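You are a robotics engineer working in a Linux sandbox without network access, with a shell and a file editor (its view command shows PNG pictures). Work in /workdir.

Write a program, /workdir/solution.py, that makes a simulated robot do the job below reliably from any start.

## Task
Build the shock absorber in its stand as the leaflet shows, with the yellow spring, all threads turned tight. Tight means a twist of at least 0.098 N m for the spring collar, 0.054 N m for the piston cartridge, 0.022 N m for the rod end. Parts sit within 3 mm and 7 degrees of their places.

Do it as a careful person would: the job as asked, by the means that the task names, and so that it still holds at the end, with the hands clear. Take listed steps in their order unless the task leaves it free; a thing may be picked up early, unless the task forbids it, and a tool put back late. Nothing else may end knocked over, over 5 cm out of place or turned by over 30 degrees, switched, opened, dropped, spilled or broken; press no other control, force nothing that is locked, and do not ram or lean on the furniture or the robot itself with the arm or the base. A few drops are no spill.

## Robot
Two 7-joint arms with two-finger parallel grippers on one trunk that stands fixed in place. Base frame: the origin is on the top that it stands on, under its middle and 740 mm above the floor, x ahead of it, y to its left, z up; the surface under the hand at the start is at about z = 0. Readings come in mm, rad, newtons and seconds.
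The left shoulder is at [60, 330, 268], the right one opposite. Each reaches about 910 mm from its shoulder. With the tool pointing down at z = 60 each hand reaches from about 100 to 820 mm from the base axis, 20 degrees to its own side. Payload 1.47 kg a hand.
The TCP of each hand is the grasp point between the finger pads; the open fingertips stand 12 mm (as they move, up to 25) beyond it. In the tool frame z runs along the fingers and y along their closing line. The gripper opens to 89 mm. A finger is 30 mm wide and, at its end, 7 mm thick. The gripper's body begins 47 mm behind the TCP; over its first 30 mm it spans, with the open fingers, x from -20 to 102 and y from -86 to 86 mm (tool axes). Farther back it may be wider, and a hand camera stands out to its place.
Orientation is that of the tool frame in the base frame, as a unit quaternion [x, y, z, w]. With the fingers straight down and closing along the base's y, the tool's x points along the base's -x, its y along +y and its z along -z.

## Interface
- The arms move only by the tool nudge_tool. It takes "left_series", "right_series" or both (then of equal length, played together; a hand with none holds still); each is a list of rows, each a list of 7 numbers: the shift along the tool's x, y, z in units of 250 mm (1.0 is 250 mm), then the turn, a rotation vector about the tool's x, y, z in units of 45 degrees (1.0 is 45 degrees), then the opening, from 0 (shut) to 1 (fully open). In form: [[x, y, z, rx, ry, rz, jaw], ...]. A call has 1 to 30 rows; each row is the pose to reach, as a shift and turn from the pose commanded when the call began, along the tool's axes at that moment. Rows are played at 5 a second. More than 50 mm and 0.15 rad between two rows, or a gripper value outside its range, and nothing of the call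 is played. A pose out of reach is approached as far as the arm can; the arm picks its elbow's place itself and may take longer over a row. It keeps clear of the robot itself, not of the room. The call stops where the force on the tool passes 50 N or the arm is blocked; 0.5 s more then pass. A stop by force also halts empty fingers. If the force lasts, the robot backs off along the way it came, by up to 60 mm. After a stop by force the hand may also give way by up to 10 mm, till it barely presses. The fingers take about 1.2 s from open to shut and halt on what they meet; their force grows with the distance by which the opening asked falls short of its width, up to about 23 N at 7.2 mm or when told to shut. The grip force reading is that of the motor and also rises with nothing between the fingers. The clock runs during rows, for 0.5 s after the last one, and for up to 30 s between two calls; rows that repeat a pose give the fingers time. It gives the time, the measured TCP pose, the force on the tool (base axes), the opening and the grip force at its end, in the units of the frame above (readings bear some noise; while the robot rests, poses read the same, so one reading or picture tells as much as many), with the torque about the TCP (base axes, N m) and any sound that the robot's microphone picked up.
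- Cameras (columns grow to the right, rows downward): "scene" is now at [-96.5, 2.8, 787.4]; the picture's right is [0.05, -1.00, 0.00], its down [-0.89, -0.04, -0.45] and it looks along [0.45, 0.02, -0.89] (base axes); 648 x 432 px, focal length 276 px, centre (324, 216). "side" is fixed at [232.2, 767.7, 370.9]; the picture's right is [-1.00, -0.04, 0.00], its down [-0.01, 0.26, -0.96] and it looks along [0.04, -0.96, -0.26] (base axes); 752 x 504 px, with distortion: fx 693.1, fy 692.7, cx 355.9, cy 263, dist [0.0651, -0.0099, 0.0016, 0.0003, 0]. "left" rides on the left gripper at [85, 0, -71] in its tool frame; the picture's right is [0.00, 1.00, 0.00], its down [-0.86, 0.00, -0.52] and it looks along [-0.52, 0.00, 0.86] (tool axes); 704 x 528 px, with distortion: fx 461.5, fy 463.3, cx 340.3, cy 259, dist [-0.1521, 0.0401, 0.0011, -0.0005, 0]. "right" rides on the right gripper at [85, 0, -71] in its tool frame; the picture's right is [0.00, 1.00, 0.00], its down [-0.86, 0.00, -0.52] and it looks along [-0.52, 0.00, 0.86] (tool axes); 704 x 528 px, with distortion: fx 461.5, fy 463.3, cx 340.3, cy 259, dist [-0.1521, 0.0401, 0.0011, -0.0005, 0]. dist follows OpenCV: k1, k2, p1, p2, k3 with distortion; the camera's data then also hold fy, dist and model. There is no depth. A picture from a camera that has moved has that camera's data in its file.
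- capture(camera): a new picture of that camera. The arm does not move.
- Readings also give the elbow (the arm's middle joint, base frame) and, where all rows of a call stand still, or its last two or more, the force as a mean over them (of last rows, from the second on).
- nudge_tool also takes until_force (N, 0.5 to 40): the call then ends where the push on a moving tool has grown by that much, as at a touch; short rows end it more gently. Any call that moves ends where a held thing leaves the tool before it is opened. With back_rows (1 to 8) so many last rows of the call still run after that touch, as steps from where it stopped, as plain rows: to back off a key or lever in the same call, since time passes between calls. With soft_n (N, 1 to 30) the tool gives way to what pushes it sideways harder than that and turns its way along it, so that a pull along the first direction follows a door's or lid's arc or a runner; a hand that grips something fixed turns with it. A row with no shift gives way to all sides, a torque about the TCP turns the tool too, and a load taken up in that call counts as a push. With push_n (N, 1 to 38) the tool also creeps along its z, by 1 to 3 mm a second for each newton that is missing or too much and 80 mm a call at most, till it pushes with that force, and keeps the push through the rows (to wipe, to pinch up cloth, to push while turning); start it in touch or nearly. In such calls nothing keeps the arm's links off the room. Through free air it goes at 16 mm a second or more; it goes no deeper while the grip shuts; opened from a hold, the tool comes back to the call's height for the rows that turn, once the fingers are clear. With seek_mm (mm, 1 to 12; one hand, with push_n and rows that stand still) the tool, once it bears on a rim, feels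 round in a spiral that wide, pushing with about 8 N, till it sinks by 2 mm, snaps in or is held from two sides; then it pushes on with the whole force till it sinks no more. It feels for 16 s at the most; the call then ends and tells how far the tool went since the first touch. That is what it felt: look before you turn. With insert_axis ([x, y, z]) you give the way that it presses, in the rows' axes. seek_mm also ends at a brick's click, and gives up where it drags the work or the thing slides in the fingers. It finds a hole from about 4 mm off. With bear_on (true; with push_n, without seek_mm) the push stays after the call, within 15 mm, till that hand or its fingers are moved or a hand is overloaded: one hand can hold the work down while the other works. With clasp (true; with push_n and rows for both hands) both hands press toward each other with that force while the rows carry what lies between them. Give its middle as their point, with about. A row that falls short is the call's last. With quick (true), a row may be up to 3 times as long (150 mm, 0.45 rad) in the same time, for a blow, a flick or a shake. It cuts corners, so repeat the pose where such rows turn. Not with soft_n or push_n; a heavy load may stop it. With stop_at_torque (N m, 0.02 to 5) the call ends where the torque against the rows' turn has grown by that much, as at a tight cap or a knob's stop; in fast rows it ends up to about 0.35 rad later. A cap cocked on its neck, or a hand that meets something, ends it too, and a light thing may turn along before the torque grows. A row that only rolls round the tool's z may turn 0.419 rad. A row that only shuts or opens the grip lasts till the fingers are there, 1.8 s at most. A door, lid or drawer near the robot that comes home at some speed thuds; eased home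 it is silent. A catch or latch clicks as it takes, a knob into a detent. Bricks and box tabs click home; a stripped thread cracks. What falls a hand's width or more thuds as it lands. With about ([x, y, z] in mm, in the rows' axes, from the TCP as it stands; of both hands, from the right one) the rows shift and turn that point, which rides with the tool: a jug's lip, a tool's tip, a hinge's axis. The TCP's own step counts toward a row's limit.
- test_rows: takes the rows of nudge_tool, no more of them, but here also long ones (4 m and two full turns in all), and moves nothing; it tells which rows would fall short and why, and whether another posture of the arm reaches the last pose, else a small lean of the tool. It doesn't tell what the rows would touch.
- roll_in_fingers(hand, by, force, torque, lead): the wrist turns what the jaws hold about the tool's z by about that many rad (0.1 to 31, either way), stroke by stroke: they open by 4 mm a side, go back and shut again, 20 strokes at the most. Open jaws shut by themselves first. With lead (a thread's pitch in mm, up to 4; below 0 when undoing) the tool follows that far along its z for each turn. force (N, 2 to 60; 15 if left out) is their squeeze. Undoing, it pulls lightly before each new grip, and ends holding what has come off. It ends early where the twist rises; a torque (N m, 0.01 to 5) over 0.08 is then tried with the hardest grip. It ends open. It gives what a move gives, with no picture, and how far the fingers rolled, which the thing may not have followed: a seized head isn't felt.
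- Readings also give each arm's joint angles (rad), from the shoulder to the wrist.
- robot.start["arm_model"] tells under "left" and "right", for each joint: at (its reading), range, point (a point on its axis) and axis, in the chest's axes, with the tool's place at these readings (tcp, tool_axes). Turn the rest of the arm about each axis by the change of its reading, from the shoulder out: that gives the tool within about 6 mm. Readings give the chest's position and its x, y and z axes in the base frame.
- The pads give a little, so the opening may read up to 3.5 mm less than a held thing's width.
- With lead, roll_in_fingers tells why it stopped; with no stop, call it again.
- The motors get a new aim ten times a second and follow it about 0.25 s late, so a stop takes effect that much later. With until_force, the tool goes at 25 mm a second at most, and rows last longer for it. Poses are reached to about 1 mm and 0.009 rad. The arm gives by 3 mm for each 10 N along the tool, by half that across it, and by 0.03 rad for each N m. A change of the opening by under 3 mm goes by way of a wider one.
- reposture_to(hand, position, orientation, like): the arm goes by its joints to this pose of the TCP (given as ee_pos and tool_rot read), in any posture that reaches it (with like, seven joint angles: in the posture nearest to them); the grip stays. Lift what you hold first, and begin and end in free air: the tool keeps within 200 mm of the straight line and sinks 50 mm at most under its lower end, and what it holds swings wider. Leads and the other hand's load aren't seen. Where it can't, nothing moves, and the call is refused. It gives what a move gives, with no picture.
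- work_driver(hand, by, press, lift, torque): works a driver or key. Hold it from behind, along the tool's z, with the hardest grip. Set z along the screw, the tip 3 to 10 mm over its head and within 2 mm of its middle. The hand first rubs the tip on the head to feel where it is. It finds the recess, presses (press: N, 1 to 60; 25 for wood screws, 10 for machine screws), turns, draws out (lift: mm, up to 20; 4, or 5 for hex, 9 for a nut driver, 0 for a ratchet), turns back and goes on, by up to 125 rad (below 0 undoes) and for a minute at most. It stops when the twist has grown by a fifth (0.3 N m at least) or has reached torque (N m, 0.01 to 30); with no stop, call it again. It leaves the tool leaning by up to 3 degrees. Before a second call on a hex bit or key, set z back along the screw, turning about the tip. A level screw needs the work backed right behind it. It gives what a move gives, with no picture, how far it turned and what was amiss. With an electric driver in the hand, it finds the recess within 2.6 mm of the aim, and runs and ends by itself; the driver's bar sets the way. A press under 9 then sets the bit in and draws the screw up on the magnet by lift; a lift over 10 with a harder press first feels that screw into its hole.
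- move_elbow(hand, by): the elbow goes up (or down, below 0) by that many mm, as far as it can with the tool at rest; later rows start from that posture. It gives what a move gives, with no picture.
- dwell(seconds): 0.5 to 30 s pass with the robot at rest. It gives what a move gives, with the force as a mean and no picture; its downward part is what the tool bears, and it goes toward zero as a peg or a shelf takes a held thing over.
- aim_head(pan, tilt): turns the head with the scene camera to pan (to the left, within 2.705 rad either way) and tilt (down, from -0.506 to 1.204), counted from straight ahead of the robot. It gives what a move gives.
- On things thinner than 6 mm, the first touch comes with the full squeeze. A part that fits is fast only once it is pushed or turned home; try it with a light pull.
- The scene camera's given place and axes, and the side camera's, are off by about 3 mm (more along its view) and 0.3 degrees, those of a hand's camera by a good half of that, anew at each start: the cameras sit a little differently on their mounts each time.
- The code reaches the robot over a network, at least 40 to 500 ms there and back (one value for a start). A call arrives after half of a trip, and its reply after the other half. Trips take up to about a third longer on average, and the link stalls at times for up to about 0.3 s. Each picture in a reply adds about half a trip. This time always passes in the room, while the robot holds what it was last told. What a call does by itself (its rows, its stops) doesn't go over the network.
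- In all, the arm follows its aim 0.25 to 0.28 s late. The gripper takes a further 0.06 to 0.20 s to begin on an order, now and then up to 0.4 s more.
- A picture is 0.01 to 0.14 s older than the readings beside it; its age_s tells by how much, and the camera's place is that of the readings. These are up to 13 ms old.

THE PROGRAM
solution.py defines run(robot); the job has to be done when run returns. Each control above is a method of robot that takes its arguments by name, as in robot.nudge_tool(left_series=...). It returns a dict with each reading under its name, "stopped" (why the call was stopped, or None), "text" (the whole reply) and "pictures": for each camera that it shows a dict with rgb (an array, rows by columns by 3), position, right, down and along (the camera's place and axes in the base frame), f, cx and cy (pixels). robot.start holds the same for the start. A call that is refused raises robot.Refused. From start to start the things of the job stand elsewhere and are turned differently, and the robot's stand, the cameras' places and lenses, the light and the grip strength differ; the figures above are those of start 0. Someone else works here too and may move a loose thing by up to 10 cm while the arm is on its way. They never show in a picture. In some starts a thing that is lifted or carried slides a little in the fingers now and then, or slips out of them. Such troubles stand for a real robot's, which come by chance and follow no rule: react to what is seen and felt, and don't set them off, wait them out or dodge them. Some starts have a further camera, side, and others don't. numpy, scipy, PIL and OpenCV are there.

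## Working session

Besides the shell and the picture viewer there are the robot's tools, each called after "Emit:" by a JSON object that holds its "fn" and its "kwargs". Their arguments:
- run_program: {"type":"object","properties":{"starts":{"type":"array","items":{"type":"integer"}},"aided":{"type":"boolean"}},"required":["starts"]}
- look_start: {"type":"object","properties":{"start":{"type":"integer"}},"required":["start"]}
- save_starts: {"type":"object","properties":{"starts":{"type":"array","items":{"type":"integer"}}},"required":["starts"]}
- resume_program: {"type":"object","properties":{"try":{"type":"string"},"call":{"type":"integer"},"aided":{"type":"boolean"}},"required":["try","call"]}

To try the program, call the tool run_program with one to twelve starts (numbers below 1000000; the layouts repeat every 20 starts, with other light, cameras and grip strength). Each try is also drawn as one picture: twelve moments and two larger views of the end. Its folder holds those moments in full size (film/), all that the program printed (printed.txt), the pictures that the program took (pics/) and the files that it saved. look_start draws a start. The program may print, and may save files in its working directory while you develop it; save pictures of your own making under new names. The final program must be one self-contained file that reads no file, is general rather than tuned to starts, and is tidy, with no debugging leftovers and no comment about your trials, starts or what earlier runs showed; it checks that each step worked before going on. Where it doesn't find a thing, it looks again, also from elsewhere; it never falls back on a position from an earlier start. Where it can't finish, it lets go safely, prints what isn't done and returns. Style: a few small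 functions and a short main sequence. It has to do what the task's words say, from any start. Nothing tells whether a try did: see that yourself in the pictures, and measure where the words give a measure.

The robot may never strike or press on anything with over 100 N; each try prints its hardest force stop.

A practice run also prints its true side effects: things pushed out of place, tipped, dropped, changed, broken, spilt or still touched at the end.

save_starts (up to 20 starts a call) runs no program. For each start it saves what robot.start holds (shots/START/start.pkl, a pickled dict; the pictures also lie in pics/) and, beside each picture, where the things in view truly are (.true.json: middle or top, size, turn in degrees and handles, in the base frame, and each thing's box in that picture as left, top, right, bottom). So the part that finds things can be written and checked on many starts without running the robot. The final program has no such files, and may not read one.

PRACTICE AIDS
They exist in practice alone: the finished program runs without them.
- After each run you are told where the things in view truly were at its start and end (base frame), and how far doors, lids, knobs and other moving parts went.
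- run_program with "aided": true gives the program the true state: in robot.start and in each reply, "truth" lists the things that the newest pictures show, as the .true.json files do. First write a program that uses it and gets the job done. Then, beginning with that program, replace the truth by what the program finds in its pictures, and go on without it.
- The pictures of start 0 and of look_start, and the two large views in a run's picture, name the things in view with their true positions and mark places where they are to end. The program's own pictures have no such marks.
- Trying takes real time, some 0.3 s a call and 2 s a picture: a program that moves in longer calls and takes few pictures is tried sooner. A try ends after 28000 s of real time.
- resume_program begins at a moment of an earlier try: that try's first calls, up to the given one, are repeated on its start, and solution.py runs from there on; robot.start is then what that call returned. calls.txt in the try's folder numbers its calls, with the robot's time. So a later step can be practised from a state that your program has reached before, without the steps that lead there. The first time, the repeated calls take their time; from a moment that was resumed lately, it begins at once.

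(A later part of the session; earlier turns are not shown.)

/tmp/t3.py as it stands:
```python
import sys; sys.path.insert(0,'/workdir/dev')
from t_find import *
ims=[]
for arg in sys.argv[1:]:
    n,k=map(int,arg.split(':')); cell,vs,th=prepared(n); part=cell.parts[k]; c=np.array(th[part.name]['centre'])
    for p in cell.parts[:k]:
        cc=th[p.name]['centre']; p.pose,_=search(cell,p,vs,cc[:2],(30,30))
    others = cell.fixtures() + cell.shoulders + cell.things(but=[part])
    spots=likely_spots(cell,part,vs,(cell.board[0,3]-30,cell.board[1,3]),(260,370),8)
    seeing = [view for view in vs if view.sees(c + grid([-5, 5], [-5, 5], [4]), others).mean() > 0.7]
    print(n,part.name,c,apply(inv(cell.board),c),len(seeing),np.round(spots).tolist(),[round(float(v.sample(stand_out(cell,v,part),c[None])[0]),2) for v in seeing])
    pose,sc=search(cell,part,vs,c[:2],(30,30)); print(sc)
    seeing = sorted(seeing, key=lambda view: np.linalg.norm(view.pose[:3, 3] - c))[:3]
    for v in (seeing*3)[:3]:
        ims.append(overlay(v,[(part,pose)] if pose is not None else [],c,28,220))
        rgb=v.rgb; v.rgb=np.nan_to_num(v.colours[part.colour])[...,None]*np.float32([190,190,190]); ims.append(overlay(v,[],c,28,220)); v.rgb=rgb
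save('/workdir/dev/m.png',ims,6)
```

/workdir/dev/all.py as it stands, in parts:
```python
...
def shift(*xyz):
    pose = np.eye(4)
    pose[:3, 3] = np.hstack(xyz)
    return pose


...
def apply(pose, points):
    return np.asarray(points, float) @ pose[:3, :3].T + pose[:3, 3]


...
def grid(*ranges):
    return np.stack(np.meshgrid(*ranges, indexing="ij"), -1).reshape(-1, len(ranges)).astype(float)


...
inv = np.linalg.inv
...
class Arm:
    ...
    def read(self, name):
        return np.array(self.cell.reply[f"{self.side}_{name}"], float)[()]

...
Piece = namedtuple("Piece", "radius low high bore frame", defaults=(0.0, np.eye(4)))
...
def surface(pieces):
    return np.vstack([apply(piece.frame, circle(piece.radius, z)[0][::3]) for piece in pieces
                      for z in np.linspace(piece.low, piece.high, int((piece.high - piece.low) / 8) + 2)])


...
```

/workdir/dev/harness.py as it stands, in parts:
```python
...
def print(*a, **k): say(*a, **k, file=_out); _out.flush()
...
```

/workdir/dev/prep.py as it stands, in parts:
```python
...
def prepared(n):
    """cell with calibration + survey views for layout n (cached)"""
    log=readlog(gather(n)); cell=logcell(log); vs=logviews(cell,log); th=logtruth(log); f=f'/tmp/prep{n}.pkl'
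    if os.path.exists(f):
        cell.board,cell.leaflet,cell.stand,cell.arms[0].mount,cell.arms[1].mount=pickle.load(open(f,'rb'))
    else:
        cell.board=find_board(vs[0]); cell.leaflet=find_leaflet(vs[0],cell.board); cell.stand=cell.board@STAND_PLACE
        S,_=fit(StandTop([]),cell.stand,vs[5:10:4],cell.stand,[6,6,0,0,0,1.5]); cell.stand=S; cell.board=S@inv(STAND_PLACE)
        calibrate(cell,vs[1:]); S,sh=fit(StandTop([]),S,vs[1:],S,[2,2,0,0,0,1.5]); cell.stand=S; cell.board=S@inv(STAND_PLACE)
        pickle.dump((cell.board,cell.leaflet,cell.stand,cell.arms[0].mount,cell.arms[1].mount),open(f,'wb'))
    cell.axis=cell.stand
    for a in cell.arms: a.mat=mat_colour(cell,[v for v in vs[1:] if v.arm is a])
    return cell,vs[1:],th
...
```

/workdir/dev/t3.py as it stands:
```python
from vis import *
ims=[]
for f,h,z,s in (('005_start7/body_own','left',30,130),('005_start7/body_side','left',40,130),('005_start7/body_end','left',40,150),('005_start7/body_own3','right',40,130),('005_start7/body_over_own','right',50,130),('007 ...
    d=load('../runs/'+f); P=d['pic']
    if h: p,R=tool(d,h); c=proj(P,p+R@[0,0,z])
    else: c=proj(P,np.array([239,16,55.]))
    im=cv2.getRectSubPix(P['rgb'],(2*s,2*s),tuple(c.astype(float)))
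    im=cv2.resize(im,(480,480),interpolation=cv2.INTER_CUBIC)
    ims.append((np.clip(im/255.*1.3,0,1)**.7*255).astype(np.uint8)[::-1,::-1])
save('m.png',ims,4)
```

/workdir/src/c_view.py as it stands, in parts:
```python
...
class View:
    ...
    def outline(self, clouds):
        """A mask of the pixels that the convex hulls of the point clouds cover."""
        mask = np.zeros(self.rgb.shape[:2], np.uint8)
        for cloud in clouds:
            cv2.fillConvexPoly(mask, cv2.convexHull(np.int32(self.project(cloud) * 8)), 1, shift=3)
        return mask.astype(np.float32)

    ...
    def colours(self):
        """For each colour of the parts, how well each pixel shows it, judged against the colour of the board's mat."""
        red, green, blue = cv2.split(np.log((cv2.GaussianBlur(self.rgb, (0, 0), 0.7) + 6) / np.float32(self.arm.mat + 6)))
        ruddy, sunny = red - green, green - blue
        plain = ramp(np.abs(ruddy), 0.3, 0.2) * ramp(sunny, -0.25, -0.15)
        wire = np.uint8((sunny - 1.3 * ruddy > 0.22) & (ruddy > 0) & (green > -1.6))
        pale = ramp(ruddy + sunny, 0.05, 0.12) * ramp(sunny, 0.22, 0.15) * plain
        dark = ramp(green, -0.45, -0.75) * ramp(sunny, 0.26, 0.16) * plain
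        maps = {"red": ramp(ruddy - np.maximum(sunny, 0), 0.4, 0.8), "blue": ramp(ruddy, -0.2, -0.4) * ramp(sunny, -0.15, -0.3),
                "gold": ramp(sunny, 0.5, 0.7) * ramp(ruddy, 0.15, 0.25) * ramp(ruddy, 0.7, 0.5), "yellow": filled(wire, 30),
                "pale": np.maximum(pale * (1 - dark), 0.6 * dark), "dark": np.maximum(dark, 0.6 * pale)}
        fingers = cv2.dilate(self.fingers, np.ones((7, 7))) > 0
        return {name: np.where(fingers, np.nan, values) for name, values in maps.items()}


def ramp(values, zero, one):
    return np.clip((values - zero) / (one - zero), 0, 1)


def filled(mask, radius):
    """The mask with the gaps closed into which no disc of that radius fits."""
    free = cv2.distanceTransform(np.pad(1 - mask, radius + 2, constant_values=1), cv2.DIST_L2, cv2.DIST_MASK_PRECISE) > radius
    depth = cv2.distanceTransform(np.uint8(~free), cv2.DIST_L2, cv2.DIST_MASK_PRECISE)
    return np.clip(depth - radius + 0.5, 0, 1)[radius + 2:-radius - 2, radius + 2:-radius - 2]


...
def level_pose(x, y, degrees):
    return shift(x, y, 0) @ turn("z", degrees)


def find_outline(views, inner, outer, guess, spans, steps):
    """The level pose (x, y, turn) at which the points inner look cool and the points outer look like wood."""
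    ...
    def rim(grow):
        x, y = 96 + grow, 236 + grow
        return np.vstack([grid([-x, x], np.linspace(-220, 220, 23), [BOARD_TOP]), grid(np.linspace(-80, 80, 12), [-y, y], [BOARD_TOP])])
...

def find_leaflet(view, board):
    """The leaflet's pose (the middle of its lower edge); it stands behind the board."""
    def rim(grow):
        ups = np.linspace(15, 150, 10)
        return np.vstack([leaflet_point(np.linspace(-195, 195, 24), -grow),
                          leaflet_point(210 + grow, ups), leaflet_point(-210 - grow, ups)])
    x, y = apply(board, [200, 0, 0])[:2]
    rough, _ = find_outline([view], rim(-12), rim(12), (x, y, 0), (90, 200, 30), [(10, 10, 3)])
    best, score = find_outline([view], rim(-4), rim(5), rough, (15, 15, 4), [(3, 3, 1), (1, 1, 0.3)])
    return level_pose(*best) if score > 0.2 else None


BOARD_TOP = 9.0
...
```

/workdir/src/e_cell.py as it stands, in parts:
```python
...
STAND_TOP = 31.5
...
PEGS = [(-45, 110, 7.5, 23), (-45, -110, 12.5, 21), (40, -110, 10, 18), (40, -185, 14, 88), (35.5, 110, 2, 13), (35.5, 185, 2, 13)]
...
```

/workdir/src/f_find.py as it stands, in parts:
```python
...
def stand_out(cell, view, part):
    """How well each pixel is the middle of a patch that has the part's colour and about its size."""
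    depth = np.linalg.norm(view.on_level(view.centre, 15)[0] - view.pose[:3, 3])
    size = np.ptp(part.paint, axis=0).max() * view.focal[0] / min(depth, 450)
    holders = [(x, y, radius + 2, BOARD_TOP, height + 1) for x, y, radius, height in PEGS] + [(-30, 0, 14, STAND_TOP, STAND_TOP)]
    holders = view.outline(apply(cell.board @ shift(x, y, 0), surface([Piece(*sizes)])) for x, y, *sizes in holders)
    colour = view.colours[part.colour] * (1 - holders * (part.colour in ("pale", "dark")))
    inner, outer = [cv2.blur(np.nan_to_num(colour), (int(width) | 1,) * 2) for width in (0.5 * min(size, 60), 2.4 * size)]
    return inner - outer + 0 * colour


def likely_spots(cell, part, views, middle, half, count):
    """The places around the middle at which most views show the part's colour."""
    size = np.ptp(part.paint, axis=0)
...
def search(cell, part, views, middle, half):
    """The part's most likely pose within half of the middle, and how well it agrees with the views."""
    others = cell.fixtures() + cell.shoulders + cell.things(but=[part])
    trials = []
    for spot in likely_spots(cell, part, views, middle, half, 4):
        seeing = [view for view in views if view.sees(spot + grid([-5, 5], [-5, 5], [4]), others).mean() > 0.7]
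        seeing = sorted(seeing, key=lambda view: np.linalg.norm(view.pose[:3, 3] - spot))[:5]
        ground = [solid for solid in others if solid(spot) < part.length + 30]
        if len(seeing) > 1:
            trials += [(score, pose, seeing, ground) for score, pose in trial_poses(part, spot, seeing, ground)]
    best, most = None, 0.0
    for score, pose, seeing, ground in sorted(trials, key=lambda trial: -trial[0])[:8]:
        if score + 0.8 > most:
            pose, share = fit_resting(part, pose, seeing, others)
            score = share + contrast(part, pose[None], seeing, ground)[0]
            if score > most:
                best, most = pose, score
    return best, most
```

View /workdir/dev/m.png

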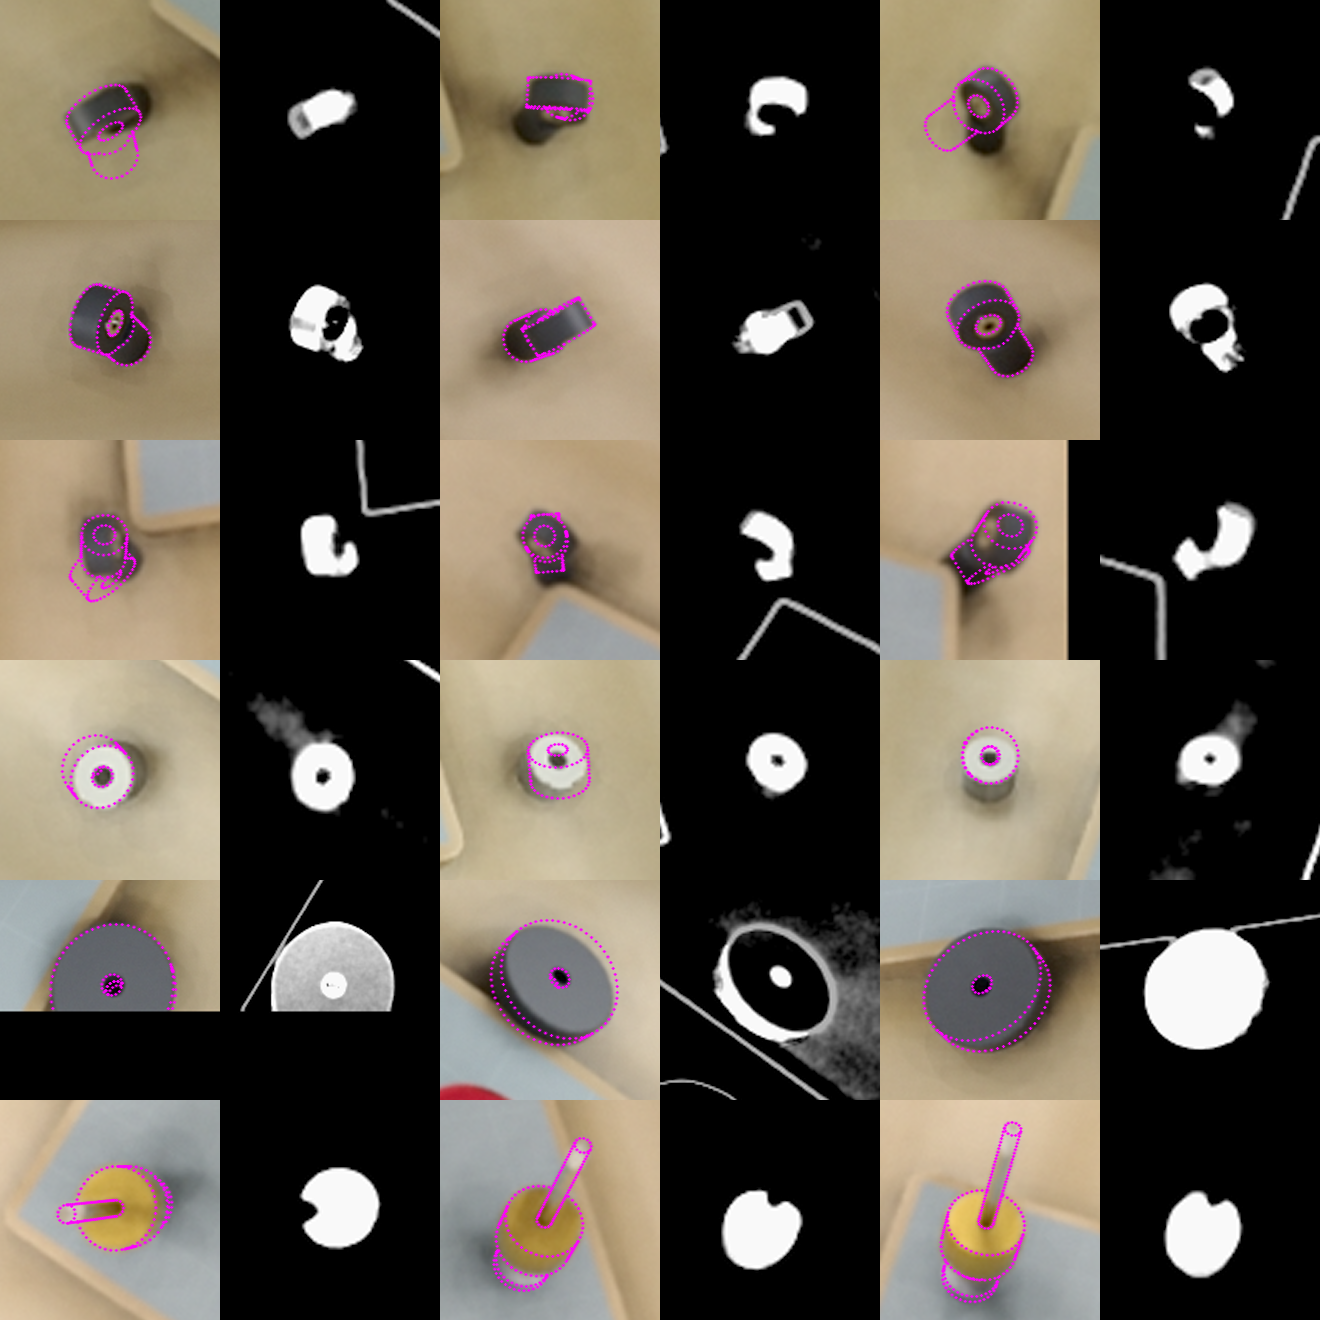

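```bash
cd /workdir; python - <<'E'
p='/workdir/src/c_view.py'; s=open(p).read()
a=s.index('        plain = ramp('); b=s.index('        fingers = cv2.dilate')
s=s[:a]+'''        on_mat = self.outline([apply(self.arm.cell.board, grid([-97, 97], [-237, 237], [BOARD_TOP]))])
        odd = ramp(sunny, 0.22, 0.15) * np.maximum(1 - on_mat, ramp(ruddy + sunny, 0.05, 0.12))
        dark = ramp(green + 0.8 * sunny.clip(0, 0.3), -0.45, -0.7)
        plain = ramp(ruddy, 0.45, 0.35) * ramp(ruddy, -0.3, -0.2) * ramp(sunny, -0.25, -0.15)
        wire = np.uint8((sunny - 1.3 * ruddy > 0.22) & (ruddy > 0) & (green > -1.6))
        maps = {"red": ramp(ruddy - np.maximum(sunny, 0), 0.4, 0.8), "blue": ramp(ruddy, -0.2, -0.4) * ramp(sunny, -0.15, -0.3),
                "gold": ramp(sunny, 0.5, 0.7) * ramp(ruddy, 0.15, 0.25) * ramp(ruddy, 0.7, 0.5), "yellow": filled(wire, 30),
                "pale": np.maximum(odd * (1 - dark), 0.7 * dark), "dark": np.maximum(dark, odd * ramp(green, 0.8, -0.3))}
        for name in ("pale", "dark"):
            maps[name] = cv2.morphologyEx(plain * maps[name], cv2.MORPH_OPEN, np.ones((3, 3)))
'''+s[b:]
s=s.replace('''def find_leaflet(view, board):
    """The leaflet's pose (the middle of its lower edge); it stands behind the board."""''','''def find_leaflet(views, guess, spans):
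    """The leaflet's pose (the middle of its lower edge), within the spans (x, y, turn) of the guess."""''')
s=s.replace('''    x, y = apply(board, [200, 0, 0])[:2]
    rough, _ = find_outline([view], rim(-12), rim(12), (x, y, 0), (90, 200, 30), [(10, 10, 3)])
    best, score = find_outline([view], rim(-4), rim(5), rough, (15, 15, 4), [(3, 3, 1), (1, 1, 0.3)])
    return level_pose(*best) if score > 0.2 else None
''','''    start = (*guess[:2, 3], np.degrees(np.arctan2(guess[1, 0], guess[0, 0])))
    rough, _ = find_outline(views, rim(-12), rim(12), start, spans, [(10, 10, 3)])
    best, score = find_outline(views, rim(-4), rim(5), rough, (15, 15, 4), [(3, 3, 1), (1, 1, 0.3)])
    return level_pose(*best) if score > 0.2 / len(views) else None
''')
open(p,'w').write(s)
p='/workdir/src/e_cell.py'; s=open(p).read()
s=s.replace("find_leaflet(view, board)","find_leaflet([view], board @ shift(200, 0, 0), (90, 200, 30))")
open(p,'w').write(s)
p='/workdir/src/f_find.py'; s=open(p).read()
a=s.index('    holders = [(x'); b=s.index('    inner, outer')
s=s[:a]+'''    colour = view.colours[part.colour]
    if part.colour in ("pale", "dark"):
        holders = [(x, y, radius + 3, BOARD_TOP, height + 1) for x, y, radius, height in PEGS] + [(-30, 0, 14, STAND_TOP, STAND_TOP)]
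        stand, top = [view.outline([apply(cell.stand, grid([-x, x], [-y, y], z))]) for x, y, z in
                      [(42, 52, [BOARD_TOP, STAND_TOP]), (34, 44, [STAND_TOP])]]
        colour = colour * (1 - stand + top) * (1 - view.outline(apply(cell.board @ shift(x, y, 0), surface([Piece(*sizes)])) for x, y, *sizes in holders))
'''+s[b:]
s=s.replace("likely_spots(cell, part, views, middle, half, 4)","likely_spots(cell, part, views, middle, half, 5)")
open(p,'w').write(s)
p='/workdir/dev/prep.py'; s=open(p).read()
s=s.replace("find_leaflet(vs[0],cell.board)","find_leaflet([vs[0]],cell.board@shift(200,0,0),(90,200,30))")
open(p,'w').write(s)
E
cat > /tmp/t4.py <<'E'
import sys; sys.path.insert(0,'/workdir/dev')
from prep import *
for n in map(int,sys.argv[1:]):
    cell,vs,th=prepared(n); t=th['shock leaflet']; T=level_pose(*t['centre'][:2],t['yaw']+90)@shift(-96.5,0,0)
    t0=time.time(); L=find_leaflet(vs,cell.leaflet,(20,20,3)); f=lambda P:np.r_[(inv(T)@P)[:2,3],np.degrees((inv(T)@P)[1,0])]
    print(n,f(cell.leaflet),f(L),round(time.time()-t0,1))
E
cd dev; export OMP_NUM_THREADS=1 OPENBLAS_NUM_THREADS=1; (python /tmp/t4.py 0 1 2 3 4 5 6 7 8 9 10 11 13 14 15 16 17 18 19 > /tmp/a.txt 2>&1 &  python /tmp/t3.py 5:6 13:6 16:6 19:3 9:5 3:3 > /tmp/b.txt 2>&1; wait); cat /tmp/a.txt /tmp/b.txt
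```

```text
0 [-3.1   7.92 -0.7 ] [ 2.98 -0.17  0.  ] 0.4
1 [12.23 -3.78 -0.  ] [ 2.86 -1.62 -0.3 ] 0.4
2 [-1.2   4.42  1.  ] [ 4.42 -2.29  0.3 ] 0.4
3 [ 6.39 -7.21  0.3 ] [3.18 1.4  0.3 ] 0.4
4 [ 4.22 -2.22 -0.3 ] [4.67 2.29 0.3 ] 0.4
5 [ 3.1  -3.27 -0.3 ] [ 4.7  -4.67  0.  ] 0.4
6 [ 7.62  3.01 -0.  ] [5.09 2.73 0.3 ] 0.4
7 [-0.26 -9.87 -0.3 ] [5.37 0.75 0.  ] 0.4
8 [ 4.79 -4.25  0.7 ] [2.14 0.16 0.1 ] 0.4
9 [-0.82 -3.81  0.4 ] [ 2.72 -3.69  0.7 ] 0.4
10 [2.2  0.34 0.7 ] [ 4.   -0.78  0.3 ] 0.4
11 [ 6.04 -4.45  0.  ] [ 5.76 -6.98  0.  ] 0.4
13 [-1.5   1.58 -0.3 ] [3.8  0.04 0.3 ] 0.4
14 [-4.26 -3.94 -0.4 ] [ 3.67 -0.25 -0.4 ] 0.4
15 [ 0.33 -6.9   0.7 ] [ 4.21 -3.52  0.4 ] 0.3
16 [ 2.07 -2.84  0.  ] [ 3.19  1.54 -0.4 ] 0.3
17 [ 8.32 -2.09  0.  ] [2.76 1.32 0.9 ] 0.4
18 [ 9.98 -1.64  0.3 ] [ 4.4  -3.94  0.3 ] 0.4
19 [-2.89 -6.27  0.3 ] [ 4.62 -5.98  0.6 ] 0.3
5 rod end [146.  97.  13.] [-122.75  231.02   13.  ] 7 [[355.0, -187.0, 22.0], [214.0, -292.0, 17.0], [146.0, 95.0, 13.0], [35.0, -46.0, 17.0], [264.0, -169.0, 35.0], [58.0, -25.0, 26.0], [214.0, -169.0, 35.0], [458.0, -143.0, 30.0]] [0.41, 0.71, 0.66, 0.63, 0.74, 0.69, 0.58]
1.4074146191041599
13 rod end [120. 123.  13.] [-149.16  106.77   13.  ] 11 [[211.0, -266.0, 13.0], [120.0, 122.0, 13.0], [326.0, -107.0, 22.0], [217.0, -248.0, 39.0], [61.0, 4.0, 26.0], [493.0, -37.0, 39.0], [5.0, -43.0, 44.0], [387.0, -43.0, 4.0]] [0.76, 0.62, 0.63, 0.68, 0.68, 0.67, 0.75, 0.71, 0.69, 0.57, 0.69]
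1.6410224607227204
16 rod end [373. 160.  13.] [104.48 243.57  13.  ] 5 [[279.0, -187.0, 22.0], [373.0, 160.0, 13.0], [182.0, -98.0, 13.0], [123.0, -2.0, 13.0], [44.0, -40.0, 22.0], [478.0, -148.0, 44.0], [358.0, 142.0, 39.0], [53.0, -46.0, 52.0]] [0.78, 0.6, 0.69, 0.6, 0.63]
1.1299882380584432
19 bump stop [191. 138.   5.] [-127.2   222.03    5.  ] 7 [[191.0, 137.0, 10.0], [438.0, -253.0, 4.0], [133.0, -40.0, 4.0], [492.0, -40.0, 10.0], [496.0, -17.0, 10.0], [465.0, -315.0, 16.0], [176.0, -249.0, 4.0], [500.0, 22.0, 10.0]] [0.48, 0.79, 0.77, 0.81, 0.69, 0.75, 0.58]
1.1275609758198244
9 spring cup [208. -13.   8.] [-111.24  120.72    8.  ] 13 [[204.0, -12.0, 4.0], [211.0, 91.0, 16.0], [61.0, -44.0, 40.0], [219.0, -28.0, 40.0], [505.0, -155.0, 40.0], [61.0, -12.0, 16.0], [521.0, -123.0, 40.0], [505.0, -250.0, 40.0]] [0.81, 0.9, 0.89, 0.84, 0.9, 0.84, 0.24, 0.61, 0.85, 0.42, 0.81, 0.89, 0.81]
1.177799414723399
3 bump stop [332. -49.   7.] [113.02 -65.     7.  ] 9 [[331.0, -49.0, 10.0], [365.0, 113.0, 4.0], [369.0, -14.0, 4.0], [-36.0, -323.0, 21.0], [-48.0, -342.0, 4.0], [-21.0, -308.0, 33.0], [223.0, 279.0, 4.0], [223.0, 264.0, 21.0]] [0.55, 0.89, 0.61, 0.69, 0.84, 0.83, 0.77, 0.84, 0.86]
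1.2592807944292534
```

View /workdir/dev/m.png

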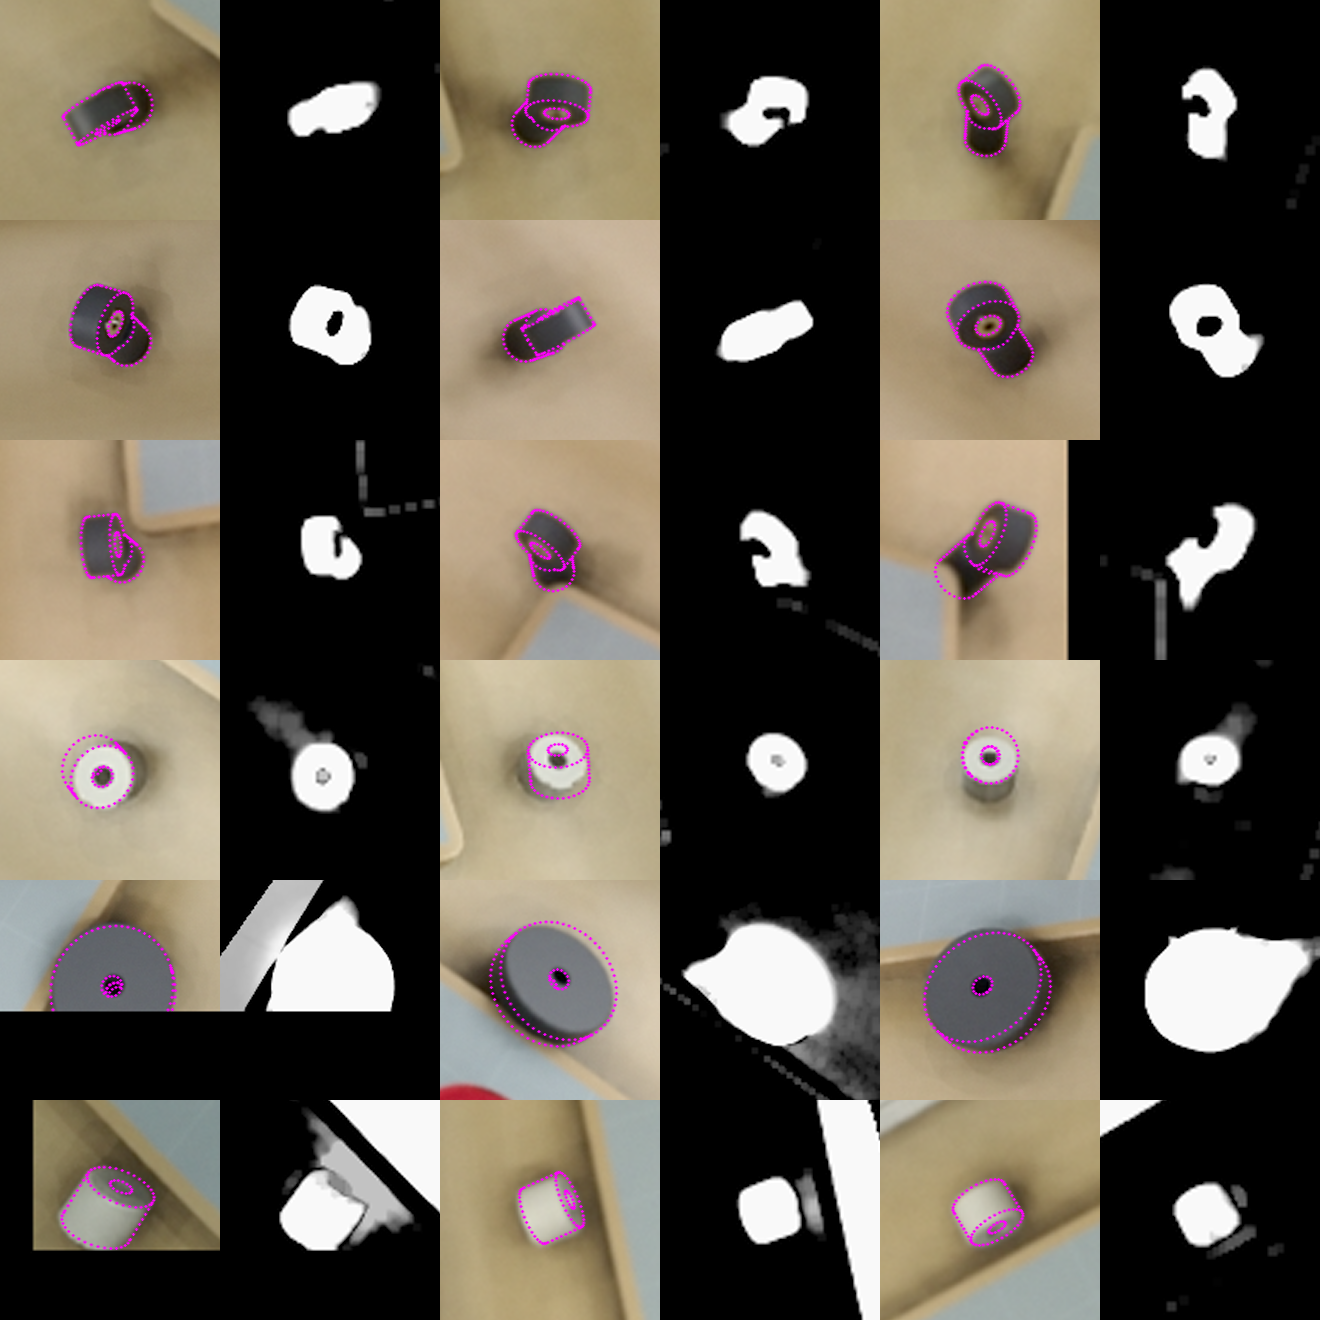

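```bash
cd /workdir; wc -l src/*.py; ls dev
```

```text
  100 src/a_geometry.py
  202 src/b_arm.py
  178 src/c_view.py
  103 src/d_fit.py
   73 src/d_parts.py
  220 src/e_cell.py
  106 src/f_find.py
  164 src/g_handle.py
   64 src/h_build.py
 1210 total
all.py
base.py
dims.py
fake.py
groups.py
harness.py
layouts.py
m.png
m2.png
mkstate.py
mont.py
prep.py
replay.py
show.py
state.py
t1.py
t10.py
t11.py
t2.py
t3.py
t4.py
t5.py
t6.py
t7.py
t8.py
t9.py
t_find.py
tk.py
vis.py
x_dims.py
x_gather.py
x_m1.py
x_m2.py
x_m3.py
x_m4.py
```

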